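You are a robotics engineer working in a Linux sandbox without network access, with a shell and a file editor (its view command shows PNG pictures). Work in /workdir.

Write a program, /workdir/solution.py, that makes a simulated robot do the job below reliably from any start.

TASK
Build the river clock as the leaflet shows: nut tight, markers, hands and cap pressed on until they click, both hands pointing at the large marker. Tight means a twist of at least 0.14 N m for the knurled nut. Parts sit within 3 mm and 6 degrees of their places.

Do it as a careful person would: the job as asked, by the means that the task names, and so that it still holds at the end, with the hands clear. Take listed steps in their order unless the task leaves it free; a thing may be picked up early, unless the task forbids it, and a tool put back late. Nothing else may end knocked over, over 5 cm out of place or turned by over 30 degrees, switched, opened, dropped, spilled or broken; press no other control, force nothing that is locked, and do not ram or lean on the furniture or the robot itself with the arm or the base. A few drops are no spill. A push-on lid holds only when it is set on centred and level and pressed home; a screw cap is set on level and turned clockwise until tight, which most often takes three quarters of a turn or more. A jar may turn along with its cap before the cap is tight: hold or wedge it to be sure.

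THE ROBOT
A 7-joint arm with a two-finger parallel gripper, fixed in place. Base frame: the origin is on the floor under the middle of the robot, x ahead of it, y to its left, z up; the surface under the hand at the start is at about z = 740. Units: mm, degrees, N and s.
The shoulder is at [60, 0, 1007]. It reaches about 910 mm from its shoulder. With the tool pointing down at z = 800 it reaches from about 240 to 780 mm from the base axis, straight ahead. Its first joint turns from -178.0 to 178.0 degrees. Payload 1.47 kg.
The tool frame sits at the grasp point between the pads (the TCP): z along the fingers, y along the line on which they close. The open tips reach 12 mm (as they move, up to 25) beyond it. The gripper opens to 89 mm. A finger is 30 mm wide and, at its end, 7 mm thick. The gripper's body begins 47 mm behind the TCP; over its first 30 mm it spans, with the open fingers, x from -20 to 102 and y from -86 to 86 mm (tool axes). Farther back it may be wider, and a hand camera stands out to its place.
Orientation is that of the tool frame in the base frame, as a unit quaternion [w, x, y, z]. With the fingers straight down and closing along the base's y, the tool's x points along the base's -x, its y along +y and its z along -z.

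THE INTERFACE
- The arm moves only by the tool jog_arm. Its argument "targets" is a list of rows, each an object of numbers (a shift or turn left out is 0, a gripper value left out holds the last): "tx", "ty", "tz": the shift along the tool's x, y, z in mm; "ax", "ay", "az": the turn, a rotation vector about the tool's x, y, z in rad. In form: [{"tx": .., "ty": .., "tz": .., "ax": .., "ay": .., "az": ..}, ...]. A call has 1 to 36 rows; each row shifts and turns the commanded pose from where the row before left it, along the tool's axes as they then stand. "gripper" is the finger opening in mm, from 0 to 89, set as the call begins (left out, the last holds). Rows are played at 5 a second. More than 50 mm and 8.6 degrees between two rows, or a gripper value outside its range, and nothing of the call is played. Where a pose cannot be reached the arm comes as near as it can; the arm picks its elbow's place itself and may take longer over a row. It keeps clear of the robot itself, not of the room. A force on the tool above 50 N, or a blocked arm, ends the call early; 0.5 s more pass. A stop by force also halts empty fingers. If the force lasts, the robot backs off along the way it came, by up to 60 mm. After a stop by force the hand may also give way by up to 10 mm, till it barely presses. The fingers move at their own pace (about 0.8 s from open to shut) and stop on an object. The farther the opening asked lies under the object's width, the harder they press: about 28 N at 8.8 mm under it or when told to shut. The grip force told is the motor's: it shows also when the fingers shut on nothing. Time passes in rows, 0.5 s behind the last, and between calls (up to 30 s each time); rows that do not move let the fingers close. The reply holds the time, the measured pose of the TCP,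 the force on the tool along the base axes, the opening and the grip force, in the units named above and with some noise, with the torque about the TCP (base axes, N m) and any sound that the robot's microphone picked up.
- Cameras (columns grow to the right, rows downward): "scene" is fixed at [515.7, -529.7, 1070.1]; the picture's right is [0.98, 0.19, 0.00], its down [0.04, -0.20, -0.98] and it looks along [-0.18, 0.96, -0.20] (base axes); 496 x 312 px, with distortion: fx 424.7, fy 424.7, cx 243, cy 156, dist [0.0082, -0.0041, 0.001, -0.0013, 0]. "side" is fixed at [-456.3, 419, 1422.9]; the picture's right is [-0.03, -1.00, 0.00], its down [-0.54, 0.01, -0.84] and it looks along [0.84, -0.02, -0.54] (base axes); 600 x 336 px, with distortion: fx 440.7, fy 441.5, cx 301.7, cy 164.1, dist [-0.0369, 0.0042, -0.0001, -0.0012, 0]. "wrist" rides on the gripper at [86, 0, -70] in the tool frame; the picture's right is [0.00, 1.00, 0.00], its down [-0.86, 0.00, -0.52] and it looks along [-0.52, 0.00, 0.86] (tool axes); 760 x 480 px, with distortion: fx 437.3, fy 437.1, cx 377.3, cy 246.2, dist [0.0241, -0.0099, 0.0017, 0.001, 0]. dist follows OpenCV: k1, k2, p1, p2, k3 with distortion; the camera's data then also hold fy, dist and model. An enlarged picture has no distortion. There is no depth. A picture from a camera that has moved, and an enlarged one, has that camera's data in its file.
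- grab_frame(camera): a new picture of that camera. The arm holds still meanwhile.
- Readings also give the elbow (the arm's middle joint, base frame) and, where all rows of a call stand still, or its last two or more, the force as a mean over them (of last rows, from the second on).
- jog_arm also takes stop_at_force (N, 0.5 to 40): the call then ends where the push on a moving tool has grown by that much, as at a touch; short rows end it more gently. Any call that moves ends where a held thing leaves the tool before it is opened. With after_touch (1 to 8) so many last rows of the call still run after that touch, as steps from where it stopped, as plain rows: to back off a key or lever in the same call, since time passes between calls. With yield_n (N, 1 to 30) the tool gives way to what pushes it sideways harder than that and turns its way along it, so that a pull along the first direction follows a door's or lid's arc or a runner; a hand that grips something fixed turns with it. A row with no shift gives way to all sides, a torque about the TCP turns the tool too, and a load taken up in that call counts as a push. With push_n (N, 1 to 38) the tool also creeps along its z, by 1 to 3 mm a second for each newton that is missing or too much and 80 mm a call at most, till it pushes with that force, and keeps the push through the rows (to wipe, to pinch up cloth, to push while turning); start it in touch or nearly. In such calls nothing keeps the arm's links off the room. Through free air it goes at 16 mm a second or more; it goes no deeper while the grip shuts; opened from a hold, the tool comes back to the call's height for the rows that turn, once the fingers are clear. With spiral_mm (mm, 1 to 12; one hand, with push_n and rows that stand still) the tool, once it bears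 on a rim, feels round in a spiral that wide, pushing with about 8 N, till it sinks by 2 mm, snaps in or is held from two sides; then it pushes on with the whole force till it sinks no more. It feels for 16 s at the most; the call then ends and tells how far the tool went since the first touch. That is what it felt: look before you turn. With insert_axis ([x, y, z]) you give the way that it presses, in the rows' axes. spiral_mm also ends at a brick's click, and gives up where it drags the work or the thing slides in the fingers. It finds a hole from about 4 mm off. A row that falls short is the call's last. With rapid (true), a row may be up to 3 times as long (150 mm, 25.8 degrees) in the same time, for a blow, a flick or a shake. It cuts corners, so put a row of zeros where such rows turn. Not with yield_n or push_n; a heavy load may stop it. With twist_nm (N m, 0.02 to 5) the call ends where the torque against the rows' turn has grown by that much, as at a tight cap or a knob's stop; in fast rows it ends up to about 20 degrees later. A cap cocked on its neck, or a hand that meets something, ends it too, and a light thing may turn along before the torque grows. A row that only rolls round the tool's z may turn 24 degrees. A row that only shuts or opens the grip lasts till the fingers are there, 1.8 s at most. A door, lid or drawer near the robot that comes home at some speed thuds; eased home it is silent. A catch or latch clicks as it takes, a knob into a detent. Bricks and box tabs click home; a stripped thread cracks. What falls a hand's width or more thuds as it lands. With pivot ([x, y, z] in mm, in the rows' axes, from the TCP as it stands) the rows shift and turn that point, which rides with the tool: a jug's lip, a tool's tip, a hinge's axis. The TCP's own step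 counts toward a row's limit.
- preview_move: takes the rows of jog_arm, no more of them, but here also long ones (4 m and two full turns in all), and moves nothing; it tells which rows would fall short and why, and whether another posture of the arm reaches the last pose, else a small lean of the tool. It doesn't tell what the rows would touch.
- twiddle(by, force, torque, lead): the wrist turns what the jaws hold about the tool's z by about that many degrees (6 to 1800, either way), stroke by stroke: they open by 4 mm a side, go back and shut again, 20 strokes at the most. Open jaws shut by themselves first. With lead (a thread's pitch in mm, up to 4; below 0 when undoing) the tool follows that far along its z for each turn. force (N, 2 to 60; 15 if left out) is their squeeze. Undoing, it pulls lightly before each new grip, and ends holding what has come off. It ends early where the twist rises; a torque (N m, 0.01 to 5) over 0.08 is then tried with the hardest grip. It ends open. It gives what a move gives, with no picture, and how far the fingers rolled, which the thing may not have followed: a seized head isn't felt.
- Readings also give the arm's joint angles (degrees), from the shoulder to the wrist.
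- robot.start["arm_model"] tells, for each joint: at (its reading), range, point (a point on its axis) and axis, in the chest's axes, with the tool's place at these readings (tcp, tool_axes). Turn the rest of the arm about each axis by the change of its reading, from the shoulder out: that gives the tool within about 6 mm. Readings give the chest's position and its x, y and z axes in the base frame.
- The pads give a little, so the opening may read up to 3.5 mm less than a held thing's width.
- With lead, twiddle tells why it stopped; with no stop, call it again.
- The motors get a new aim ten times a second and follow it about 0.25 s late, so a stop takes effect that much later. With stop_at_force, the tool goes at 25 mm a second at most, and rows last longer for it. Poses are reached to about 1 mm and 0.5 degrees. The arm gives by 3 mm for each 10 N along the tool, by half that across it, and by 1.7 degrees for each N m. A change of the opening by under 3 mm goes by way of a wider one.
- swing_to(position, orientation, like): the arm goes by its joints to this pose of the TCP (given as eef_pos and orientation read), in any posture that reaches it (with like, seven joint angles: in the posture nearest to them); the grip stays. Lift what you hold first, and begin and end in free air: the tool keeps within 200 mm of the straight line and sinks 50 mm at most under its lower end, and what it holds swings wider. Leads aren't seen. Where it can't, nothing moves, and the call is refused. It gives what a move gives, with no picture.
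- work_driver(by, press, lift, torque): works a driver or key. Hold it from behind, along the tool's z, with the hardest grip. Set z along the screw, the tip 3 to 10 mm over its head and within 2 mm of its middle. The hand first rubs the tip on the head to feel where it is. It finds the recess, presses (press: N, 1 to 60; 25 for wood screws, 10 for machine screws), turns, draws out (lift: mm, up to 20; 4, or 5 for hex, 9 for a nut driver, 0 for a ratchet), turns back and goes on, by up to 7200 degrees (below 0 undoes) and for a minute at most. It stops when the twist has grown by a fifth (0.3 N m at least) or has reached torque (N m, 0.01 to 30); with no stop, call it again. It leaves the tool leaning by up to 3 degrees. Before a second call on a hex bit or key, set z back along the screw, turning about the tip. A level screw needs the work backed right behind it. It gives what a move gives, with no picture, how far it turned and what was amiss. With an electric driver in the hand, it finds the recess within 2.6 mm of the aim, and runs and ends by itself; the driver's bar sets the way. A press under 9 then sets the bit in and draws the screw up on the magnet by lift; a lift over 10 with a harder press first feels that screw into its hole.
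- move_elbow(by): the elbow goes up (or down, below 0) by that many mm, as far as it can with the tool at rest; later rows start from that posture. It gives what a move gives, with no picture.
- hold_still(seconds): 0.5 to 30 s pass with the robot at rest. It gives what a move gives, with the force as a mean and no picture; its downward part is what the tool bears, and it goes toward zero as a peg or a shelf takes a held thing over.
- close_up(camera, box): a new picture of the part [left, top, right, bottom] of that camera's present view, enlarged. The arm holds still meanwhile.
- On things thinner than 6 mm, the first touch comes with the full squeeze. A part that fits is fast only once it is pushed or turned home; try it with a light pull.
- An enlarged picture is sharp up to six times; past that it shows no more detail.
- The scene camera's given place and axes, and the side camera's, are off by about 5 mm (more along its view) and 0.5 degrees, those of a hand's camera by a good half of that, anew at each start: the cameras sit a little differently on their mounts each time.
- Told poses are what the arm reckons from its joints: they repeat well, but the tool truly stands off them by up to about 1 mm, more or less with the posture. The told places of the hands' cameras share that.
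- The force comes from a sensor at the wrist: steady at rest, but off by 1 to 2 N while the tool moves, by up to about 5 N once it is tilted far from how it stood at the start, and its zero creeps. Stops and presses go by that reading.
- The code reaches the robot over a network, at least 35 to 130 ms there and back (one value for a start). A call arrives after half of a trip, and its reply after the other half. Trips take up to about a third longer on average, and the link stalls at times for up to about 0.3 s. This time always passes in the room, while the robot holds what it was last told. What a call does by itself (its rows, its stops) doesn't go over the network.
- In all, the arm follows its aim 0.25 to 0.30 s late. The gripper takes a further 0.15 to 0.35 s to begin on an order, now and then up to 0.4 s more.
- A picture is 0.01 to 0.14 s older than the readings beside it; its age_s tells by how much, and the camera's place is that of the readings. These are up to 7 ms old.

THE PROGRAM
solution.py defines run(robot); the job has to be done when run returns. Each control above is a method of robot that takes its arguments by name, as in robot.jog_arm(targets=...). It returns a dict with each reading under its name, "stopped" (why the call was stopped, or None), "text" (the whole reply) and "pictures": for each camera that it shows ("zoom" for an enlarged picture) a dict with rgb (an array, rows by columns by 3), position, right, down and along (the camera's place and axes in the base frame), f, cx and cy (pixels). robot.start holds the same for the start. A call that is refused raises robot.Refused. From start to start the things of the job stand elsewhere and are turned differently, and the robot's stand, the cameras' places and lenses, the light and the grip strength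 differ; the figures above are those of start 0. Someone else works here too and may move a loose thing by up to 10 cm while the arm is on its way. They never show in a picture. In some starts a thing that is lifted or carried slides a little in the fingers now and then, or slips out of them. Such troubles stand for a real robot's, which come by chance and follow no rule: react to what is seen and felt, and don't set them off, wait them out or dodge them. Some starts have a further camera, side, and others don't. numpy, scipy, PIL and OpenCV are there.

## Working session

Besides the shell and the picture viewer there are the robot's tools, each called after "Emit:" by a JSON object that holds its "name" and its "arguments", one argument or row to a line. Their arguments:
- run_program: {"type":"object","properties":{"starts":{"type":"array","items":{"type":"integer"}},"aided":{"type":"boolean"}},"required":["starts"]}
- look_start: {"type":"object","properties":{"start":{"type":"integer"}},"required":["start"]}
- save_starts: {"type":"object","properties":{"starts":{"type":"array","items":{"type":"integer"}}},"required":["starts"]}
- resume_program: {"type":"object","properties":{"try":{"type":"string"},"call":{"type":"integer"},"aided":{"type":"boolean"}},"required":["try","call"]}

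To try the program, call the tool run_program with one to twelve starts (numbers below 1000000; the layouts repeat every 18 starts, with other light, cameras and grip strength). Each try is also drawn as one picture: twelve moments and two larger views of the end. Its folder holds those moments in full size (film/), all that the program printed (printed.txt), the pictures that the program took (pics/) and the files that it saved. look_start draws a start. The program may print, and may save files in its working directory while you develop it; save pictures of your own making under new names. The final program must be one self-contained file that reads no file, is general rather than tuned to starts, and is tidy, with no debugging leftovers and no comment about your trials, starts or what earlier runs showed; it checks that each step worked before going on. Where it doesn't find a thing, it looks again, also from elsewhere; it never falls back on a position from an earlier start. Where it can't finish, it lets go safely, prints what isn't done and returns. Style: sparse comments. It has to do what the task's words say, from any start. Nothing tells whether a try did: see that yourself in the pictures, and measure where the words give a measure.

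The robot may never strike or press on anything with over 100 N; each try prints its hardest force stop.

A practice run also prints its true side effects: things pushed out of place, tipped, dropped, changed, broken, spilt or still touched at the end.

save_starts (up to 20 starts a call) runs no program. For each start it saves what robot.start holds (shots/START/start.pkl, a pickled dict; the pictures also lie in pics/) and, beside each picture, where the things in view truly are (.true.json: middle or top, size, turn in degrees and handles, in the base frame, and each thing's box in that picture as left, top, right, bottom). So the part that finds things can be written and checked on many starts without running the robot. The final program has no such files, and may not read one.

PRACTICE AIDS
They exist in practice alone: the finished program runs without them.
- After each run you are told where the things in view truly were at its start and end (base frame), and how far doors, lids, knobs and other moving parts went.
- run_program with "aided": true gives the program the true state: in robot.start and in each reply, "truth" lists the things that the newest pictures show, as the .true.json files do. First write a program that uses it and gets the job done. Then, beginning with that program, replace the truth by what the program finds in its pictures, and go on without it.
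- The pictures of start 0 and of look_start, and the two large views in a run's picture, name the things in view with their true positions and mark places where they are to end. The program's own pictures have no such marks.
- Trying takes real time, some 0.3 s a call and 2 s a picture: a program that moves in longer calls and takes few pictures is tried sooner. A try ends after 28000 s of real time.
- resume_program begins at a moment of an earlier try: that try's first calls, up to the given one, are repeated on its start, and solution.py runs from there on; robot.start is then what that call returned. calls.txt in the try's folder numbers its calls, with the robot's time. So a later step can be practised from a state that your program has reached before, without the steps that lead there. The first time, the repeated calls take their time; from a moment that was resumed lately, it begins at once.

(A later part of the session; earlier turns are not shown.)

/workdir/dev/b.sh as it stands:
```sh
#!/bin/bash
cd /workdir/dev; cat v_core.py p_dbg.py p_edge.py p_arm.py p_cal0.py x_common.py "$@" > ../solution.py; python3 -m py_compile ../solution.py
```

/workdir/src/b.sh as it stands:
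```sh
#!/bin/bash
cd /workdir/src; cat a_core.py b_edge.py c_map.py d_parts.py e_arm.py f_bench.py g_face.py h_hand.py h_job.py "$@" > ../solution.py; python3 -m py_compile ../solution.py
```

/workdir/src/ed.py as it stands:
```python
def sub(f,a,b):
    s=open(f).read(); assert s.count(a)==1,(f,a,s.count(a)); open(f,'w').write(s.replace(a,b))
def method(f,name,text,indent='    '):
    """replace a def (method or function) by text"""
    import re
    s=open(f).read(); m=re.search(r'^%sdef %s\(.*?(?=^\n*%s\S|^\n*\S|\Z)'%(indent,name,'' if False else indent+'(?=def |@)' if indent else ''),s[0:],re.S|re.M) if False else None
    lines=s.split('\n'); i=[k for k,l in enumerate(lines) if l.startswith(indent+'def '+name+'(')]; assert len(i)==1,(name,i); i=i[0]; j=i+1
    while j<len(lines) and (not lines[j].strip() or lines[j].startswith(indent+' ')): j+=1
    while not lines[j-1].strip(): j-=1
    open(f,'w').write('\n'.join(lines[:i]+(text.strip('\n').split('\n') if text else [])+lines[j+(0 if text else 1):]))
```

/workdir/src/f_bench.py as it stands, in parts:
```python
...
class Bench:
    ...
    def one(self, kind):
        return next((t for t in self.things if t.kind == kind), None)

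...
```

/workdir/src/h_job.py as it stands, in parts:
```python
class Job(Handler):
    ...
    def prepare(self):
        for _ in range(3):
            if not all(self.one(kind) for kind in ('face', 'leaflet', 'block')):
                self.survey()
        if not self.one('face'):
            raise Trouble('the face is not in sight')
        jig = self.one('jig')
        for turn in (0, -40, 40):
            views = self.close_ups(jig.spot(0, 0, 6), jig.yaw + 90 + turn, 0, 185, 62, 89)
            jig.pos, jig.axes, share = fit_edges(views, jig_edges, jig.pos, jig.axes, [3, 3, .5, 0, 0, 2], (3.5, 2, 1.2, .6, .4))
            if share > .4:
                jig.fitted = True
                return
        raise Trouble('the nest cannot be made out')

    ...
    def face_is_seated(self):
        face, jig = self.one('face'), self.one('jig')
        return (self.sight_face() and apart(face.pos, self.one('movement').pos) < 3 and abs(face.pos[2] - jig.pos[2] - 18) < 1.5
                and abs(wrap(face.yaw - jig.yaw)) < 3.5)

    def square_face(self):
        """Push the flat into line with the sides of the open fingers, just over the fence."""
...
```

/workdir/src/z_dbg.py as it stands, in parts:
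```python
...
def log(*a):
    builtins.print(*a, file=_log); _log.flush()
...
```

```bash
cd /workdir; sed -n 326,337p runs/048_start165/log.txt | cut -c1-200; echo; sed -n 55,125p runs/048_start168/log.txt | cut -c1-170 | grep -v "^    "; echo; sed -n 214,240p runs/048_start172/log.txt | cut -c1-150
```

```text
 #324 559 go<go_to_look 715.4,226.7,819.9 y26.3,0.0 d -0.0,-0.5,-0.3 F 0.1,-0.1,0.4 T 0.05,-0.01,-0.01 w 40.0 0 j 20,56,-2,57,2,67,-8
* locate True minute hand 716.0,208.8,739.9 94.4 axis 0.0,0.0,1.0 TRUE-est -0.1,0.2,0.1 yaw 5.0 tilt 0
 #326 571 go<take 715.8,208.9,778.0 y26.9,-0.1 d -0.2,0.1,0.4 F -0.1,-0.1,0.1 T 0.01,-0.02,0.00 w 27.2 0 j 19,57,-2,61,2,62,-10
 #327 572 feel<take 716.5,209.3,768.5 y26.9,-0.2 d 0.5,0.5,-0.1 F -0.2,0.0,0.5 T -0.02,-0.04,0.00 w 27.2 0 j 19,58,-2,61,2,61,-10
 #328 574 grip<take 716.5,209.3,768.5 y26.9,-0.2 d 0.5,0.5,-0.1 F -0.2,-0.0,0.5 T 0.00,-0.05,-0.01 w 12.7 28 j 19,58,-2,61,2,61,-10
* hold minute hand -0.6,0.0,28.6 slide,turn 0.4,-0.3 TRUE-est 0.0,0.0,0.1 yaw 5.0 tilt 0
 #330 576 take<fetch 716.1,209.3,782.6 y26.9,-0.2 d 0.1,0.5,0.0 F -0.3,-0.2,-0.1 T 0.03,-0.05,0.00 w 12.7 28 j 19,57,-2,61,2,62,-10
* took minute hand 716.0,208.8,768.6 yaw 27 lean 0 w 14/27
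 #331 581 go<lower 486.7,386.1,858.5 y-23.4,-0.1 d 1.2,1.3,-0.3 F -0.3,-0.3,0.4 T 0.03,-0.06,0.00 w 12.7 28 j 50,27,-9,100,5,54,62
* hold minute hand -0.6,0.0,28.6 slide,turn 3.4,-0.5 TRUE-est -0.9,0.4,-1.9 yaw -46.0 tilt 0
!! minute hand: the minute hand slid in the fingers
 #333 583 get_free<persist 486.0,385.6,898.2 y-23.4,-0.1 d -0.7,-0.5,-0.3 F -0.4,0.0,0.1 T -0.01,-0.07,0.00 w 12.7 29 j 50,24,-9,97,4,60,63

 #49 96 change_posture<reach_for_face 214.0,421.5,911.1 y4.5,-0.2 d 0.2,0.1,0.8 F 1.0,1.2,-0.6 T -0.08,0.11,0.21 w 36.0 0 j 61,-12,2,153,117,30,-48
preview every row is in reach ['stopped', 'text', 'every row is in reach', 'truth', 'pictures']
* face True 191.64,538.58,764.53 -54.99 [8] TRUE-est -0.1,-0.7,-0.5 yaw -55.0 tilt 0
 #52 98 carry_face<seat_face 214.4,421.0,805.1 y5.0,0.0 d 0.5,-0.8,-0.2 F 1.0,1.0,-0.5 T -0.08,0.13,0.21 w 36.0 0 j 58,8,2,151,133,42,-72
 #53 102 carry_face<seat_face 210.4,461.2,780.2 y5.1,-0.1 d -0.0,-0.4,-0.1 F 0.7,1.0,-0.6 T -0.07,0.10,0.16 w 36.0 0 j 60,18,3,143,139,42,-76
 #54 103 carry_face<seat_face 209.0,465.9,799.7 y13.2,28.6 d 0.2,-0.8,-0.8 F 1.3,2.2,-1.8 T -0.01,0.09,0.29 w 36.0 0 j 56,21,2,148,141,65,-86
 #55 105 grip<carry_face 208.8,465.8,800.6 y13.2,28.6 d -0.0,-0.9,0.1 F 1.2,1.7,-1.7 T 0.02,0.08,0.26 w 22.3 0 j 56,21,2,148,141,65,-86
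 #56 106 carry_face<seat_face 209.6,468.7,801.0 y19.8,46.3 d 1.4,-0.4,-0.6 F 1.2,2.2,-1.7 T -0.01,0.09,0.29 w 22.3 0 j 56,22,2,148,141,68,-88
 #57 107 grip<carry_face 208.4,468.2,801.3 y21.0,48.9 d 0.2,-0.9,-0.3 F 1.3,1.8,-0.9 T 0.18,0.01,0.36 w 13.9 29 j 56,22,2,148,141,68,-88
 #58 110 carry_face<seat_face 210.5,463.6,851.4 y2.4,-84.3 d 0.3,-0.4,-0.6 F 1.8,2.3,-3.6 T -0.07,0.01,0.39 w 13.9 28 j 51,22,2,152,138,84,-86
 #59 114 thread_face<carry_face 412.1,267.6,835.4 y-82.6,-90.0 d -0.4,-1.1,1.1 F 1.4,2.0,-3.6 T -0.07,-0.02,0.41 w 13.9 28 j 26,40,-24,125,87,107,-74
* held face 330 -1 offset -1.0,0.0,2.0 yaw -40.3 TRUE-est -0.3,0.9,-2.5 yaw -45.0 tilt 1 shaft 0.1,0.2,0.0 ray -0.7,0.7,0.0
 #64 117 thread_face<carry_face 407.1,265.3,834.1 y90.0,90.0 d 0.1,0.8,-0.2 F 1.5,2.1,-3.8 T -0.05,0.00,0.37 w 13.9 28 j 26,38,-24,130,90,105,-76
 #65 119 feel<thread_face 406.6,266.1,814.7 y15.5,29.8 d 0.2,-0.5,-0.2 F 1.4,1.9,-3.7 T -0.10,0.04,0.35 w 13.9 28 j 30,34,-26,132,90,95,-75
 #66 121 grip<thread_face 406.6,266.6,814.9 y16.0,32.2 d 0.2,-0.0,-0.0 F 1.3,1.6,-2.2 T 0.05,0.09,0.29 w 22.8 0 j 30,34,-26,132,90,95,-75
 #67 124 thread_face<carry_face 414.3,226.7,818.9 y11.6,5.4 d 0.9,-0.5,1.0 F 1.1,2.0,-0.8 T -0.05,0.10,0.29 w 22.8 0 j 32,29,-32,134,84,90,-71
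 #68 125 thread_face<carry_face 414.5,220.6,910.4 y11.0,3.2 d 0.0,-0.7,0.5 F 1.7,1.3,-1.4 T 0.03,0.13,0.33 w 22.8 0 j 34,11,-35,137,76,87,-58
 #69 126 change_posture<turn_upright 414.1,220.5,929.8 y10.9,3.5 d -0.4,-0.8,-0.2 F 1.1,1.4,-1.1 T 0.01,0.11,0.27 w 80.4 0 j 34,8,-36,138,74,86,-56
 #70 129 swing<change_posture 412.4,384.3,937.2 y45.0,-0.1 d -2.1,163.0,7.2 F 0.0,0.2,-0.4 T -0.03,0.01,0.01 w 80.4 0 j 49,11,-2,108,0,61,2
 #71 130 change_posture<turn_upright 412.4,383.9,937.3 y45.0,0.0 d 0.2,-0.2,0.3 F 0.1,0.2,0.1 T -0.03,0.02,0.00 w 80.4 0 j 49,11,-2,108,0,61,2
 #72 131 go<go_to_look 395.5,368.3,898.1 y45.0,0.0 d 0.1,0.1,-0.3 F 0.2,0.2,-0.2 T -0.04,-0.01,0.00 w 80.4 0 j 49,10,-1,117,0,53,2
* face False 377.19,348.59,769.33 -51.06 [7] TRUE-est 1.5,1.0,-1.3 yaw -51.0 tilt 3
 #74 134 go<square_face 304.5,276.8,822.2 y45.0,0.0 d -0.4,0.1,-0.1 F 0.3,-0.1,0.0 T -0.01,0.07,0.00 w 66.5 0 j 49,-4,-0,149,0,35,4
 #75 135 square_face<seat_face 304.2,277.1,799.4 y45.0,-0.1 d -0.7,0.4,-0.9 F 0.4,-0.1,-0.1 T 0.02,0.06,0.01 w 66.5 0 j 49,-0,0,149,0,31,4
 #76 138 square_face<seat_face 312.5,284.5,799.7 y45.0,0.0 d -4.0,-3.8,-0.6 F 0.2,0.3,-0.1 T -0.05,0.03,0.00 w 66.5 0 j 48,2,0,147,0,31,3 stopped in row 9: TOUCH
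 #77 139 square_face<seat_face 307.4,279.1,829.8 y45.0,0.1 d -0.3,-0.4,-0.5 F 0.8,0.4,-0.1 T -0.05,0.11,0.01 w 66.5 0 j 48,-5,0,148,0,37,3
 #78 141 go<go_to_look 395.1,365.4,899.0 y44.6,0.0 d 0.7,-0.8,0.6 F 0.6,0.3,0.1 T -0.02,0.05,0.00 w 80.4 0 j 47,9,0,118,-0,53,3
* face False 378.19,349.59,769.33 -51.06 [7] TRUE-est 0.6,0.9,-1.3 yaw -50.0 tilt 3
 #80 143 go<square_face 304.6,276.7,822.1 y44.6,0.0 d -0.3,0.0,-0.2 F 0.0,-0.1,0.1 T -0.03,0.03,0.00 w 66.5 0 j 47,-4,2,149,0,35,4
 #81 145 square_face<seat_face 304.9,277.1,800.1 y44.6,0.0 d 0.0,0.4,-0.2 F 0.4,0.4,0.2 T -0.07,0.06,0.01 w 66.5 0 j 47,-0,2,149,0,31,4
 #82 148 square_face<seat_face 315.0,286.6,799.3 y44.5,0.0 d -1.5,-1.7,-1.0 F -0.2,-0.6,-0.2 T -0.05,0.05,-0.02 w 66.5 0 j 47,2,2,146,-0,32,4 stopped in row 11: TOUCH
 #83 149 square_face<seat_face 307.3,279.5,830.8 y45.2,0.0 d -0.4,0.0,0.5 F 0.1,0.1,-0.2 T -0.02,0.03,0.01 w 66.5 0 j 46,-5,2,148,0,37,3
 #84 151 go<go_to_look 395.1,367.7,899.5 y45.2,0.0 d -0.3,0.5,1.1 F 0.4,0.3,0.1 T -0.01,0.07,0.00 w 80.4 0 j 46,10,2,117,-0,54,3
* face True 379.70,350.69,770.04 -48.67 [8] TRUE-est 0.2,-0.3,-0.0 yaw -49.0 tilt 0
 #86 153 go<square_face 304.9,276.9,822.4 y45.2,0.0 d 0.0,0.2,0.1 F 0.1,-0.3,-0.2 T 0.00,0.04,0.00 w 66.5 0 j 45,-4,3,149,0,36,3
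 #87 155 square_face<seat_face 305.2,276.9,800.1 y45.2,0.0 d 0.3,0.2,-0.2 F 0.2,0.0,0.2 T 0.00,0.03,0.01 w 66.5 0 j 45,-0,3,149,0,31,3
 #88 158 square_face<seat_face 315.9,286.3,799.7 y45.0,0.0 d -0.6,-2.0,-0.6 F 0.2,-0.5,0.3 T 0.01,0.05,-0.01 w 66.5 0 j 45,2,3,146,-0,32,3 stopped in row 11: TOUCH
 #89 160 square_face<seat_face 306.8,280.1,831.2 y45.2,0.1 d -0.9,0.6,0.9 F 0.3,-0.2,-0.5 T 0.03,0.06,0.00 w 66.5 0 j 45,-5,4,148,1,37,3
!! face: the face does not lie on the movement
 #90 161 grip<get_free 306.8,280.1,831.1 y45.2,0.1 d 0.0,0.0,-0.1 F 0.2,-0.1,-0.4 T 0.00,0.03,0.00 w 76.3 0 j 45,-5,4,148,1,37,3
 #91 162 get_free<persist 306.9,280.1,870.7 y45.2,0.1 d 0.1,0.0,-0.5 F 0.3,0.3,-0.3 T -0.05,0.04,0.00 w 76.3 0 j 45,-10,4,145,1,45,3
 #92 166 go<go_to_look 612.7,-36.7,1136.4 y44.8,30.7 d -0.1,0.4,0.0 F 1.1,1.0,0.5 T -0.17,0.20,0.01 w 88.8 0 j 29,1,-43,97,29,68,-66
 #94 168 go<go_to_look 435.9,139.8,1136.5 y44.8,31.0 d -0.3,-0.0,0.1 F 0.5,1.5,0.4 T -0.20,0.20,0.00 w 88.8 0 j 31,-37,-14,132,6,56,-29
 #96 171 go<go_to_look 252.6,323.6,1136.7 y44.8,31.0 d 0.0,-0.3,0.3 F 0.4,1.5,0.2 T -0.19,0.16,-0.01 w 88.8 0 j 35,-46,20,136,12,57,4
parts 4.8s
 #98 180 go<go_to_look 398.2,369.1,893.1 y45.0,0.0 d 0.0,-0.1,-0.0 F 0.8,0.4,-0.4 T -0.03,0.04,0.00 w 80.0 0 j 26,11,22,117,-6,53,7
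* face True 379.61,350.62,769.77 -47.30 [7] TRUE-est 0.4,-0.4,0.2 yaw -47.0 tilt 0
 #100 184 go<go_to_look 379.2,349.6,874.2 y115.1,-0.2 d 0.7,0.2,0.6 F 0.3,0.2,0.1 T -0.03,0.06,-0.01 w 49.9 0 j 20,8,29,124,-6,49,-63
 #102 187 go<go_to_look 376.8,349.8,873.6 y45.1,0.2 d -0.4,-0.1,-0.0 F -0.1,-0.0,-0.0 T 0.02,-0.02,0.01 w 49.9 0 j 25,8,24,125,-4,48,6
* shaft 379.36,349.93,751.33 0.86 TRUE-est -0.4,0.1,0.7 yaw -135.0 tilt 0
* washer on False 0.32
 #104 190 go<go_to_look 543.6,33.3,838.7 y114.2,0.1 d -0.6,-0.1,-0.6 F 0.4,-0.1,0.2 T -0.03,0.01,0.01 w 40.0 0 j -4,13,9,123,-3,44,-108
 #106 193 go<go_to_look 543.5,34.5,838.5 y44.5,0.3 d 0.6,0.6,-0.8 F 0.3,0.1,-0.1 T -0.03,0.03,0.00 w 40.0 0 j 3,13,1,124,-0,43,-40
* locate True washer 545.0,34.4,765.6 110.6 axis 0.0,0.0,1.0 TRUE-est 0.0,0.6,0.4 yaw -135.0 tilt 0
 #108 196 go<take 544.6,34.5,796.8 y44.6,0.0 d -0.4,0.1,0.1 F 0.5,0.1,-0.3 T 0.00,0.04,0.00 w 37.9 0 j 3,18,1,125,-1,37,-40
 #109 197 feel<take 544.8,34.3,786.8 y44.6,0.0 d -0.2,-0.1,0.1 F 0.0,0.1,0.0 T -0.03,0.00,0.01 w 37.9 0 j 3,19,1,125,-1,36,-40

 #209 350 go<go_to_look 644.1,168.0,820.9 y16.0,0.1 d -0.3,-0.5,0.4 F 0.3,0.0,0.1 T -0.04,0.00,0.01 w 39.7 0 j 25,36,-11,92,8,53,-5
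* locate True large marker 645.9,168.3,740.7 0.0 axis 0.0,0.0,1.0 TRUE-est -0.9,-0.3,-0.7 yaw -2.0 tilt 0
 #211 354 go<go_to_look 733.4,114.2,820.8 y79.6,-0.2 d 0.5,0.2,0.3 F 0.1,0.2,0.1 T -0.08,0.02,0.01 w 39.7 0 j 9,52,1,63,-1,65,-69
 #213 357 go<go_to_look 732.3,114.2,820.7 y9.8,0.3 d -0.0,-0.3,0.2 F 0.2,0.2,0.2 T -0.01,0.00,0.01 w 39.7 0 j 16,52,-10,64,9,64,-4
* locate False stud 733.0,114.7,740.0 0.0 axis 0.0,0.0,1.0 
 #215 362 go<go_to_look 755.8,-35.8,1136.3 y45.2,31.2 d -0.3,0.3,-0.1 F 0.3,0.6,0.2 T -0.03,0.04,0.03 w 88.8 0 j -12,36,2,49,24,78,-57
 #217 365 go<go_to_look 579.2,140.7,1136.6 y45.2,31.2 d -0.1,0.1,0.2 F 0.1,0.7,-0.2 T -0.08,0.06,0.01 w 88.8 0 j -1,-8,9,108,23,56,-46
 #219 367 go<go_to_look 395.8,324.8,1136.6 y44.8,30.9 d 0.4,0.3,0.2 F 0.1,0.6,-0.1 T -0.09,0.06,0.00 w 88.8 0 j 11,-28,26,125,20,51,-16
parts 7.5s
    face 520.3,350.4,769.6 yaw -46.8  fitted
    jig 520.4,350.4,751.2 yaw -45.0  fitted
    movement 520.4,350.1,751.2 yaw -45.5  fitted
    rest 343.7,563.3,740.0 yaw -71.9  
    washer 520.9,350.6,783.2 yaw 0.0  fitted
    nut 520.8,350.4,785.2 yaw 0.0  fitted
    leaflet 626.9,467.9,740.0 yaw -46.9  
    block 600.9,109.9,740.0 yaw 130.0  
    hour hand 672.9,197.2,740.0 yaw 9.9  
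    minute hand 826.2,152.6,740.0 yaw 65.4  
    stud 557.9,80.9,740.0 yaw 0.0  
    cap 715.8,271.7,740.6 yaw 0.0  
    stud 457.9,124.9,740.0 yaw 0.0  
    large marker 645.9,168.3,740.7 yaw 0.0  
    stud 715.9,56.9,740.0 yaw 0.0  
 #221 380 go<go_to_look 457.1,123.9,820.8 y87.2,-0.0 d -0.8,-0.4,0.3 F 0.5,0.1,-0.0 T -0.05,0.01,0.01 w 40.0 0 j 8,4,9,139,-1,37,-69
 #223 383 go<go_to_look 457.2,124.8,820.8 y17.5,0.0 d -0.1,0.1,0.3 F 0.1,0.4,0.2 T -0.03,0.01,0.01 w 40.0 0 j 11,4,6,139,-0,37,0
* locate True small marker 461.0,126.1,740.3 0.0 axis 0.0,0.0,1.0 TRUE-est -1.0,-0.1,-0.3 yaw 139.0 tilt 0
```

```bash
cd /workdir; for d in runs/0[2-4]*; do f=$d/log.txt; [ -f $f ] || continue; n=$(grep -c "held face" $f); s=$(grep "^!!" $f | grep -i "left the tool\|slipped\|slid " | sed 's/!! //; s/:.*left the tool.*/ OUT/; s/:.*slid in.*/ slid/; s/:.*slipped.*/ OUT2/' | tr '\n' ';'); o=$(grep "held face" $f | sed 's/.*held face \([0-9]* -*1\) offset \([^ ]*\).*/\1 \2/' | tr '\n' ';'); [ $n -gt 0 -o -n "$s" ] && echo "${d#runs/} [$o] $s"; done; grep -l "left the tool" runs/*/log.txt | wc -l; grep -h "left the tool" runs/*/log.txt | grep -i "face" | head
```

```text
024_start23 [* held face 240 -1 fit -2.0,-0.3,13.5 yaw -45.2 tilt 0.7 0.89 TRUE-est -6.4,-2.1,-0.5 yaw -44.0 tilt 0 | shaft 1.9,1.5,-1.1 0.59;] 
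024_start30 [* held face 170 -1 fit 0.1,1.5,-0.9 yaw -45.0 tilt 0.3 0.78 TRUE-est 1.8,-1.6,0.1 yaw -45.0 tilt 0 | shaft -1.9,1.0,0.4 0.46;] 
028_start108 [* held face 240 -1 true offset -1.4,0.2,4.9 -44.0 1;] 
028_start109 [* held face 195 1 true offset -1.4,-0.2,3.5 -46.0 0;] 
028_start110 [* held face 195 1 true offset -1.5,-0.3,1.6 -46.0 0;] 
028_start115 [* held face 165 -1 true offset -0.2,1.9,1.4 -45.0 1;] 
028_start116 [* held face 335 -1 true offset -0.7,0.1,2.7 -45.0 1;] 
028_start118 [* held face 240 -1 true offset -2.3,-0.3,4.3 -45.0 0;] 
028_start119 [* held face 240 -1 true offset -2.8,1.3,3.1 -45.0 1;] 
028_start121 [* held face 185 1 true offset -2.3,-0.4,1.3 -46.0 0;] 
028_start124 [* held face 240 -1 true offset -1.1,-0.3,7.6 -44.0 1;] 
028_start140 [* held face 240 -1 true offset -0.6,0.6,4.5 -44.0 1;] 
028_start148 [* held face 240 -1 true offset -1.1,1.5,5.1 -44.0 1;] 
028_start21 [* held face 280 1 true offset 0.6,-1.7,-0.7 -45.0 1;] 
029_start108 [240 -1 -2.2,0.0,2.8;] 
029_start109 [195 1 -1.8,-0.0,1.6;] 
029_start118 [240 -1 -1.8,0.0,2.8;] 
029_start119 [240 -1 -0.2,0.0,5.2;] 
029_start124 [240 -1 -1.4,-0.0,4.4;] 
029_start23 [240 -1 -2.2,-0.0,4.0;] 
033_start15 [235 -1 -1.0,-0.0,2.0;] 
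033_start9 [235 -1 -1.0,0.0,2.4;] 
034_start110 [240 -1 -1.4,0.0,4.0;] 
034_start115 [165 -1 0.2,0.0,0.8;] 
034_start116 [335 -1 -1.0,0.0,4.8;] marker at 3 slid;marker at 3 OUT;
034_start119 [240 -1 -1.4,-0.0,4.8;] marker at 6 slid;
034_start121 [185 1 -0.6,0.0,2.0;] 
034_start124 [240 -1 -1.4,0.0,4.0;] 
034_start148 [] movement OUT;
034_start21 [280 1 -1.4,-0.0,0.8;] 
035_start124 [240 -1 -1.0,0.0,2.8;] cap slid;
035_start148 [240 -1 -2.2,0.0,2.0;] 
035_start17 [240 -1 -2.6,-0.0,3.6;] hour hand OUT2;
035_start5 [240 -1 0.6,-0.0,4.0;] 
042_start108 [240 -1 -1.4,-0.0,6.4;] 
042_start124 [240 -1 0.2,0.0,4.8;] movement slid;
043_start1 [195 1 -3.4,-0.0,2.0;] 
043_start11 [240 -1 -1.4,0.0,2.8;] 
044_start163 [195 1 -2.2,-0.0,1.6;] movement OUT;movement OUT;marker at 9 OUT;
044_start166 [240 -1 -1.8,0.0,2.4;] 
044_start170 [335 -1 0.2,0.0,0.8;] 
044_start171 [235 -1 -1.0,0.0,2.4;] 
044_start176 [240 -1 0.6,0.0,6.0;] 
044_start177 [235 -1 -1.8,-0.0,1.6;] 
046_start171 [235 -1 -1.8,0.0,2.4;] nut OUT;hour hand slid;minute hand slid;
047_start176 [240 -1 0.6,-0.0,4.8;] hour hand OUT;
048_start164 [240 -1 -2.2,-0.0,3.6;] 
048_start165 [280 1 -0.2,0.0,2.8;] minute hand slid;
048_start167 [240 -1 3.4,0.0,6.8;] 
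048_start168 [330 -1 -1.0,0.0,2.0;] 
048_start169 [165 -1 -0.2,-0.0,1.2;] 
048_start172 [240 -1 -0.6,-0.0,3.6;] 
12
```

```bash
cd /workdir/src; cat > /tmp/e5.py <<'EOF'
import sys; sys.path.insert(0,'/workdir/src')
from ed import *
sub('h_job.py',"""        for _ in range(3):
            if self.face_is_seated():
                self.one('face').fitted = True
                return
            self.square_face()
""","""        for attempt in range(5):
            if attempt:
                self.square_face()
            if self.face_is_seated():
                self.one('face').fitted = True
                return
""")
EOF
python3 /tmp/e5.py; ./b.sh z_dbg.py; rm -rf ../bak3; cp -r ../src ../bak3; cat > ../rep.sh <<'EOF'
#!/bin/bash
cd /workdir; n=$(ls runs | tail -1 | cut -c1-3); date
for d in runs/${n}_*; do echo "${d#runs/}: $(grep "^!!\|^\* twist\|locate False\|seated False" $d/log.txt 2>/dev/null | sed 's/the arm stopped on its way: stopped in row [0-9]*: //; s/; the commanded.*//; s/^\* //; s/\(locate False [a-z ]*\).*/\1/' | cut -c1-110 | tr '\n' '|') $(cat $d/printed.txt | tr '\n' '|' | cut -c1-600)"; done
EOF
chmod +x ../rep.sh
```

```text
(no output)
```

Emit:
{"name": "run_program", "arguments": {
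  "starts": [173,174,175,179,180,181,184,188,189,195],
  "aided": true
}}

```text
start 173: the program ran to its end; ended at 725 s after 424 calls; force stops 0; side effects: none; picture: runs/049_start173/film.png
truly, at the start (base frame, mm): clock movement middle [643.0, 101.0, 774.0], turned 128.0 degrees; clock face middle [278.0, 497.0, 771.0], turned -27.0 degrees; washer middle [600.0, 44.0, 767.0], turned -136.0 degrees; large hour marker middle [447.0, 82.0, 748.0], turned -163.0 degrees; small hour marker middle [455.0, 198.0, 748.0], turned 98.0 degrees; small hour marker middle [585.0, -10.0, 748.0], turned -163.0 degrees; small hour marker middle [517.0, 41.0, 748.0], turned 18.0 degrees; knurled nut middle [555.0, 241.0, 744.0], turned -118.0 degrees; hour hand middle [628.0, 253.0, 744.0], turned 24.0 degrees; minute hand middle [759.0, 242.0, 744.0], turned -52.0 degrees; center cap middle [542.0, 302.0, 745.0], turned 145.0 degrees; drilled block middle [543.0, 102.0, 753.0], turned -46.0 degrees; leaflet middle [547.0, 563.0, 873.0], turned -40.0 degrees; drying rest middle [276.0, 492.0, 752.0], turned -39.0 degrees
truly, at the end (base frame, mm): clock movement middle [413.0, 385.0, 786.0], turned 135.0 degrees; clock face middle [417.0, 389.0, 777.0], turned -44.0 degrees; washer middle [413.0, 385.0, 785.0], turned -136.0 degrees; large hour marker middle [456.0, 430.0, 785.0], turned 171.0 degrees; small hour marker middle [458.0, 342.0, 785.0], turned 118.0 degrees; small hour marker middle [369.0, 428.0, 785.0], turned 120.0 degrees; small hour marker middle [370.0, 341.0, 785.0], turned 58.0 degrees; knurled nut middle [413.0, 385.0, 790.0], turned -4.0 degrees; hour hand middle [424.0, 396.0, 802.0], turned -45.0 degrees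; minute hand middle [429.0, 401.0, 811.0], turned -44.0 degrees; center cap middle [413.0, 385.0, 820.0], turned 158.0 degrees; leaflet middle [547.0, 563.0, 873.0], turned -40.0 degrees; drying rest middle [276.0, 492.0, 752.0], turned -39.0 degrees; drilled block middle [543.0, 102.0, 753.0], turned -46.0 degrees

start 174: the program ran to its end; ended at 840 s after 475 calls; force stops 0; side effects: none; picture: runs/049_start174/film.png
truly, at the start (base frame, mm): clock movement middle [627.0, 208.0, 774.0], turned -35.0 degrees; clock face middle [234.0, 389.0, 771.0], turned -23.0 degrees; washer middle [616.0, 35.0, 767.0], turned -135.0 degrees; large hour marker middle [421.0, 139.0, 748.0], turned 139.0 degrees; small hour marker middle [578.0, 153.0, 748.0], turned -155.0 degrees; small hour marker middle [528.0, 4.0, 748.0], turned 161.0 degrees; small hour marker middle [693.0, -8.0, 748.0], turned -109.0 degrees; knurled nut middle [446.0, 182.0, 744.0], turned 53.0 degrees; hour hand middle [684.0, 169.0, 744.0], turned -56.0 degrees; minute hand middle [727.0, 231.0, 744.0], turned 1.0 degrees; center cap middle [620.0, 121.0, 745.0], turned 10.0 degrees; drilled block middle [559.0, 92.0, 753.0], turned -45.0 degrees
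truly, at the end (base frame, mm): clock movement middle [450.0, 351.0, 786.0], turned -45.0 degrees; clock face middle [454.0, 354.0, 777.0], turned -44.0 degrees; washer middle [449.0, 350.0, 785.0], turned -135.0 degrees; large hour marker middle [493.0, 395.0, 785.0], turned 164.0 degrees; small hour marker middle [406.0, 393.0, 785.0], turned 25.0 degrees; small hour marker middle [494.0, 307.0, 785.0], turned -154.0 degrees; small hour marker middle [407.0, 306.0, 785.0], turned -62.0 degrees; knurled nut middle [450.0, 351.0, 790.0], turned 155.0 degrees; hour hand middle [460.0, 361.0, 802.0], turned -44.0 degrees; minute hand middle [465.0, 366.0, 811.0], turned -45.0 degrees; center cap middle [450.0, 351.0, 820.0], turned 42.0 degrees; leaflet middle [622.0, 511.0, 873.0], turned -38.0 degrees; drying rest middle [232.0, 384.0, 752.0], turned -35.0 degrees; drilled block middle [559.0, 92.0, 753.0], turned -45.0 degrees

start 175: the program ran to its end; ended at 672 s after 410 calls; force stops 0; side effects: none; picture: runs/049_start175/film.png
truly, at the start (base frame, mm): clock movement middle [785.0, 99.0, 774.0], turned -24.0 degrees; clock face middle [227.0, 562.0, 771.0], turned -10.0 degrees; washer middle [598.0, 105.0, 767.0], turned -138.0 degrees; large hour marker middle [606.0, 290.0, 748.0], turned 17.0 degrees; small hour marker middle [515.0, 283.0, 748.0], turned 141.0 degrees; small hour marker middle [593.0, 199.0, 748.0], turned -62.0 degrees; small hour marker middle [506.0, 108.0, 748.0], turned 97.0 degrees; knurled nut middle [548.0, 313.0, 744.0], turned -139.0 degrees; hour hand middle [572.0, 243.0, 744.0], turned -60.0 degrees; minute hand middle [682.0, 140.0, 744.0], turned -62.0 degrees; center cap middle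 [611.0, 335.0, 745.0], turned 150.0 degrees
truly, at the end (base frame, mm): clock movement middle [449.0, 420.0, 786.0], turned 45.0 degrees; clock face middle [453.0, 424.0, 777.0], turned -47.0 degrees; washer middle [449.0, 421.0, 785.0], turned -135.0 degrees; large hour marker middle [494.0, 463.0, 785.0], turned 33.0 degrees; small hour marker middle [492.0, 375.0, 785.0], turned 152.0 degrees; small hour marker middle [404.0, 378.0, 785.0], turned -39.0 degrees; small hour marker middle [407.0, 466.0, 785.0], turned 127.0 degrees; knurled nut middle [449.0, 420.0, 790.0], turned -27.0 degrees; hour hand middle [460.0, 431.0, 802.0], turned -47.0 degrees; minute hand middle [465.0, 436.0, 811.0], turned -46.0 degrees; center cap middle [449.0, 420.0, 820.0], turned 172.0 degrees; leaflet middle [594.0, 595.0, 873.0], turned -46.0 degrees; drying rest middle [226.0, 556.0, 752.0], turned -22.0 degrees; drilled block middle [544.0, 165.0, 753.0], turned -48.0 degrees

start 179: the program ran to its end; ended at 748 s after 445 calls; force stops 0; side effects: none; picture: runs/049_start179/film.png
truly, at the start (base frame, mm): clock movement middle [303.0, 197.0, 774.0], turned -124.0 degrees; clock face middle [196.0, 524.0, 771.0], turned -18.0 degrees; washer middle [510.0, 70.0, 767.0], turned -135.0 degrees; large hour marker middle [522.0, 183.0, 748.0], turned -93.0 degrees; small hour marker middle [438.0, 232.0, 748.0], turned -31.0 degrees; small hour marker middle [608.0, 99.0, 748.0], turned 157.0 degrees; small hour marker middle [539.0, 125.0, 748.0], turned -178.0 degrees; knurled nut middle [474.0, 299.0, 744.0], turned -60.0 degrees; hour hand middle [591.0, 222.0, 744.0], turned -146.0 degrees; minute hand middle [641.0, 189.0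, 744.0], turned -36.0 degrees; center cap middle [489.0, 238.0, 745.0], turned 29.0 degrees; drilled block middle [453.0, 127.0, 753.0], turned -45.0 degrees
truly, at the end (base frame, mm): clock movement middle [343.0, 385.0, 786.0], turned -135.0 degrees; clock face middle [347.0, 389.0, 777.0], turned -46.0 degrees; washer middle [343.0, 384.0, 785.0], turned -135.0 degrees; large hour marker middle [388.0, 428.0, 785.0], turned -71.0 degrees; small hour marker middle [386.0, 340.0, 785.0], turned -19.0 degrees; small hour marker middle [300.0, 430.0, 785.0], turned -170.0 degrees; small hour marker middle [298.0, 342.0, 785.0], turned -149.0 degrees; knurled nut middle [343.0, 385.0, 790.0], turned 56.0 degrees; hour hand middle [354.0, 395.0, 802.0], turned -46.0 degrees; minute hand middle [359.0, 400.0, 811.0], turned -46.0 degrees; center cap middle [343.0, 385.0, 820.0], turned 45.0 degrees; leaflet middle [559.0, 522.0, 873.0], turned -48.0 degrees; drying rest middle [195.0, 518.0, 752.0], turned -30.0 degrees; drilled block middle [453.0, 127.0, 753.0], turned -45.0 degrees

start 180: the program ran to its end; ended at 813 s after 479 calls; force stops 0; side effects: none; picture: runs/049_start180/film.png
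truly, at the start (base frame, mm): clock movement middle [204.0, 421.0, 774.0], turned 88.0 degrees; clock face middle [233.0, 632.0, 771.0], turned -24.0 degrees; washer middle [609.0, 173.0, 767.0], turned -123.0 degrees; large hour marker middle [436.0, 348.0, 748.0], turned -147.0 degrees; small hour marker middle [392.0, 399.0, 760.0], turned 54.0 degrees; small hour marker middle [397.0, 321.0, 748.0], turned -147.0 degrees; small hour marker middle [421.0, 153.0, 748.0], turned 34.0 degrees; knurled nut middle [520.0, 394.0, 744.0], turned -71.0 degrees; hour hand middle [666.0, 359.0, 744.0], turned 59.0 degrees; minute hand middle [587.0, 335.0, 744.0], turned -46.0 degrees; center cap middle [541.0, 357.0, 745.0], turned -52.0 degrees; drilled block middle [541.0, 217.0, 753.0], turned -33.0 degrees; drying rest middle [231.0, 627.0, 752.0], turned -36.0 degrees; leaflet middle [570.0, 634.0, 873.0], turned -39.0 degrees
truly, at the end (base frame, mm): clock movement middle [378.0, 491.0, 786.0], turned 135.0 degrees; clock face middle [383.0, 495.0, 777.0], turned -44.0 degrees; washer middle [379.0, 490.0, 785.0], turned -136.0 degrees; large hour marker middle [422.0, 535.0, 785.0], turned -144.0 degrees; small hour marker middle [335.0, 446.0, 785.0], turned -114.0 degrees; small hour marker middle [423.0, 447.0, 785.0], turned -145.0 degrees; small hour marker middle [334.0, 534.0, 785.0], turned 56.0 degrees; knurled nut middle [378.0, 491.0, 790.0], turned 7.0 degrees; hour hand middle [389.0, 501.0, 802.0], turned -44.0 degrees; minute hand middle [394.0, 506.0, 811.0], turned -45.0 degrees; center cap middle [378.0, 491.0, 820.0], turned -43.0 degrees; leaflet middle [570.0, 634.0, 873.0], turned -39.0 degrees; drying rest middle [231.0, 627.0,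 752.0], turned -36.0 degrees; drilled block middle [541.0, 217.0, 753.0], turned -33.0 degrees

start 181: the program ran to its end; ended at 625 s after 374 calls; force stops 0; side effects: none; picture: runs/049_start181/film.png
truly, at the start (base frame, mm): clock movement middle [621.0, -61.0, 774.0], turned 46.0 degrees; clock face middle [178.0, 497.0, 771.0], turned -39.0 degrees; washer middle [548.0, 34.0, 767.0], turned -138.0 degrees; large hour marker middle [340.0, 119.0, 748.0], turned 1.0 degrees; small hour marker middle [307.0, 195.0, 748.0], turned -53.0 degrees; small hour marker middle [447.0, 9.0, 748.0], turned 76.0 degrees; small hour marker middle [523.0, 62.0, 758.0], turned -138.0 degrees; knurled nut middle [488.0, 205.0, 744.0], turned 0.0 degrees; hour hand middle [549.0, 147.0, 744.0], turned -84.0 degrees; minute hand middle [699.0, 263.0, 744.0], turned -48.0 degrees; center cap middle [578.0, 225.0, 745.0], turned 81.0 degrees; drying rest middle [174.0, 493.0, 752.0], turned -51.0 degrees; leaflet middle [582.0, 502.0, 873.0], turned -42.0 degrees; drilled block middle [494.0, 94.0, 753.0], turned -48.0 degrees
truly, at the end (base frame, mm): clock movement middle [378.0, 350.0, 786.0], turned 44.0 degrees; clock face middle [382.0, 353.0, 777.0], turned -46.0 degrees; washer middle [378.0, 349.0, 785.0], turned -135.0 degrees; large hour marker middle [423.0, 393.0, 785.0], turned 23.0 degrees; small hour marker middle [422.0, 305.0, 785.0], turned -48.0 degrees; small hour marker middle [335.0, 394.0, 785.0], turned 119.0 degrees; small hour marker middle [334.0, 306.0, 785.0], turned -102.0 degrees; knurled nut middle [378.0, 350.0, 790.0], turned 123.0 degrees; hour hand middle [389.0, 360.0, 802.0], turned -46.0 degrees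; minute hand middle [394.0, 365.0, 811.0], turned -46.0 degrees; center cap middle [378.0, 350.0, 820.0], turned 102.0 degrees; leaflet middle [582.0, 502.0, 873.0], turned -42.0 degrees; drying rest middle [174.0, 493.0, 752.0], turned -51.0 degrees; drilled block middle [494.0, 94.0, 753.0], turned -48.0 degrees

start 184: the program ran to its end; ended at 797 s after 442 calls; force stops 0; side effects: none; picture: runs/049_start184/film.png
truly, at the start (base frame, mm): clock movement middle [742.0, 317.0, 774.0], turned -50.0 degrees; clock face middle [444.0, 517.0, 771.0], turned -29.0 degrees; washer middle [722.0, 70.0, 767.0], turned -135.0 degrees; large hour marker middle [638.0, 154.0, 758.0], turned -135.0 degrees; small hour marker middle [522.0, 150.0, 748.0], turned 9.0 degrees; small hour marker middle [664.0, 1.0, 748.0], turned 164.0 degrees; small hour marker middle [585.0, 62.0, 748.0], turned 106.0 degrees; knurled nut middle [491.0, 228.0, 744.0], turned -123.0 degrees; hour hand middle [758.0, 145.0, 744.0], turned -97.0 degrees; minute hand middle [826.0, 233.0, 744.0], turned -53.0 degrees; center cap middle [673.0, 266.0, 745.0], turned -148.0 degrees
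truly, at the end (base frame, mm): clock movement middle [555.0, 385.0, 786.0], turned -45.0 degrees; clock face middle [559.0, 389.0, 777.0], turned -43.0 degrees; washer middle [555.0, 385.0, 785.0], turned -134.0 degrees; large hour marker middle [598.0, 430.0, 785.0], turned -103.0 degrees; small hour marker middle [601.0, 342.0, 785.0], turned 36.0 degrees; small hour marker middle [510.0, 428.0, 785.0], turned -150.0 degrees; small hour marker middle [513.0, 340.0, 785.0], turned 147.0 degrees; knurled nut middle [555.0, 385.0, 790.0], turned -20.0 degrees; hour hand middle [565.0, 396.0, 802.0], turned -43.0 degrees; minute hand middle [570.0, 401.0, 811.0], turned -43.0 degrees; center cap middle [555.0, 385.0, 820.0], turned -126.0 degrees; drying rest middle [442.0, 512.0, 752.0], turned -41.0 degrees; leaflet middle [749.0, 555.0, 873.0], turned -47.0 degrees; drilled block middle [665.0, 127.0, 753.0], turned -45.0 degrees

start 188: the program ran to its end; ended at 631 s after 388 calls; force stops 0; side effects: none; picture: runs/049_start188/film.png
truly, at the start (base frame, mm): clock movement middle [531.0, 315.0, 774.0], turned 10.0 degrees; clock face middle [125.0, 541.0, 771.0], turned -54.0 degrees; washer middle [510.0, 70.0, 767.0], turned -135.0 degrees; large hour marker middle [426.0, 154.0, 758.0], turned -135.0 degrees; small hour marker middle [277.0, 280.0, 748.0], turned 121.0 degrees; small hour marker middle [540.0, 227.0, 748.0], turned 116.0 degrees; small hour marker middle [385.0, 148.0, 748.0], turned 144.0 degrees; knurled nut middle [428.0, 265.0, 744.0], turned -34.0 degrees; hour hand middle [698.0, 330.0, 744.0], turned 5.0 degrees; minute hand middle [640.0, 294.0, 744.0], turned -16.0 degrees; center cap middle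 [316.0, 177.0, 745.0], turned -78.0 degrees; drilled block middle [453.0, 127.0, 753.0], turned -45.0 degrees
truly, at the end (base frame, mm): clock movement middle [343.0, 386.0, 786.0], turned 45.0 degrees; clock face middle [347.0, 391.0, 777.0], turned -43.0 degrees; washer middle [343.0, 387.0, 785.0], turned -134.0 degrees; large hour marker middle [386.0, 432.0, 785.0], turned -111.0 degrees; small hour marker middle [389.0, 345.0, 785.0], turned 116.0 degrees; small hour marker middle [298.0, 429.0, 785.0], turned 138.0 degrees; small hour marker middle [301.0, 342.0, 785.0], turned 144.0 degrees; knurled nut middle [343.0, 386.0, 790.0], turned 81.0 degrees; hour hand middle [353.0, 397.0, 802.0], turned -43.0 degrees; minute hand middle [358.0, 403.0, 811.0], turned -43.0 degrees; center cap middle [343.0, 386.0, 820.0], turned -67.0 degrees; leaflet middle [518.0, 580.0, 873.0], turned -46.0 degrees; drying rest middle [120.0, 538.0, 752.0], turned -66.0 degrees; drilled block middle [453.0, 127.0, 753.0], turned -45.0 degrees

start 189: the program ran to its end; ended at 670 s after 404 calls; force stops 0; side effects: none; picture: runs/049_start189/film.png
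truly, at the start (base frame, mm): clock movement middle [690.0, 62.0, 774.0], turned -78.0 degrees; clock face middle [221.0, 460.0, 771.0], turned -47.0 degrees; washer middle [502.0, 57.0, 767.0], turned -140.0 degrees; large hour marker middle [475.0, 180.0, 748.0], turned -128.0 degrees; small hour marker middle [390.0, 56.0, 748.0], turned 145.0 degrees; small hour marker middle [557.0, 32.0, 748.0], turned -66.0 degrees; small hour marker middle [527.0, -24.0, 748.0], turned -13.0 degrees; knurled nut middle [466.0, 225.0, 744.0], turned -175.0 degrees; hour hand middle [562.0, 242.0, 744.0], turned 110.0 degrees; minute hand middle [656.0, 213.0, 744.0], turned 4.0 degrees; center cap middle [497.0, 182.0, 745.0], turned -138.0 degrees; drilled block middle [450.0, 118.0, 753.0], turned -50.0 degrees; leaflet middle [599.0, 477.0, 873.0], turned -47.0 degrees
truly, at the end (base frame, mm): clock movement middle [378.0, 349.0, 786.0], turned -45.0 degrees; clock face middle [383.0, 353.0, 777.0], turned -44.0 degrees; washer middle [379.0, 349.0, 785.0], turned -136.0 degrees; large hour marker middle [422.0, 394.0, 785.0], turned 71.0 degrees; small hour marker middle [335.0, 305.0, 785.0], turned -179.0 degrees; small hour marker middle [423.0, 306.0, 785.0], turned -24.0 degrees; small hour marker middle [334.0, 393.0, 785.0], turned 35.0 degrees; knurled nut middle [378.0, 349.0, 790.0], turned -63.0 degrees; hour hand middle [389.0, 360.0, 802.0], turned -46.0 degrees; minute hand middle [394.0, 365.0, 811.0], turned -44.0 degrees; center cap middle [378.0, 349.0, 820.0], turned -115.0 degrees; leaflet middle [599.0, 477.0, 873.0], turned -47.0 degrees; drying rest middle [217.0, 456.0, 752.0], turned -59.0 degrees; drilled block middle [450.0, 118.0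, 753.0], turned -50.0 degrees

start 195: the program ran to its end; ended at 628 s after 387 calls; force stops 0; side effects: none; picture: runs/049_start195/film.png
truly, at the start (base frame, mm): clock movement middle [645.0, -50.0, 774.0], turned -121.0 degrees; clock face middle [256.0, 428.0, 771.0], turned -43.0 degrees; washer middle [581.0, -1.0, 767.0], turned -135.0 degrees; large hour marker middle [380.0, 111.0, 748.0], turned -169.0 degrees; small hour marker middle [313.0, 182.0, 748.0], turned -17.0 degrees; small hour marker middle [474.0, 40.0, 746.0], turned -46.0 degrees; small hour marker middle [579.0, 241.0, 748.0], turned -27.0 degrees; knurled nut middle [520.0, 188.0, 744.0], turned 159.0 degrees; hour hand middle [653.0, 294.0, 744.0], turned -21.0 degrees; minute hand middle [677.0, 64.0, 744.0], turned -58.0 degrees; center cap middle [554.0, 273.0, 745.0], turned -173.0 degrees; drilled block middle [523.0, 57.0, 753.0], turned -45.0 degrees; drying rest middle [252.0, 424.0, 752.0], turned -55.0 degrees
truly, at the end (base frame, mm): clock movement middle [415.0, 315.0, 786.0], turned -45.0 degrees; clock face middle [419.0, 318.0, 777.0], turned -46.0 degrees; washer middle [415.0, 315.0, 785.0], turned -110.0 degrees; large hour marker middle [460.0, 358.0, 785.0], turned 156.0 degrees; small hour marker middle [371.0, 272.0, 785.0], turned -9.0 degrees; small hour marker middle [372.0, 359.0, 785.0], turned -133.0 degrees; small hour marker middle [458.0, 270.0, 785.0], turned -8.0 degrees; knurled nut middle [415.0, 315.0, 790.0], turned -88.0 degrees; hour hand middle [425.0, 325.0, 802.0], turned -46.0 degrees; minute hand middle [430.0, 330.0, 811.0], turned -46.0 degrees; center cap middle [415.0, 315.0, 820.0], turned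 -103.0 degrees; leaflet middle [495.0, 547.0, 873.0], turned -46.0 degrees; drying rest middle [252.0, 424.0, 752.0], turned -55.0 degrees; drilled block middle [523.0, 57.0, 753.0], turned -45.0 degrees
```

```bash
/workdir/rep.sh
```

```text
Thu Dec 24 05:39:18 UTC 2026
049_start173: twist 0.240|!! marker at 9: the held thing left the tool|!! The clock is built.| 
049_start174: twist 0.240|!! marker at 3: the fingers missed the small marker|locate False small marker |!! The clock is built.| 
049_start175: twist 0.230|!! cap: the held thing left the tool|!! The clock is built.| 
049_start179: !! face: the face does not lie on the movement|!! face: the face does not lie on the movement|twist 0.200|!! The clock is built.| 
049_start180: !! movement: the held thing left the tool|twist 0.180|!! marker at 3: the fingers missed the small marker|locate False stud |!! The clock is built.| 
049_start181: twist 0.190|!! The clock is built.| 
049_start184: !! movement: the held thing left the tool|!! movement: the fingers missed the movement|twist 0.260|locate False stud |locate False stud |!! The clock is built.| 
049_start188: twist 0.200|!! The clock is built.| 
049_start189: twist 0.230|!! The clock is built.| 
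049_start195: twist 0.230|!! The clock is built.| 
```

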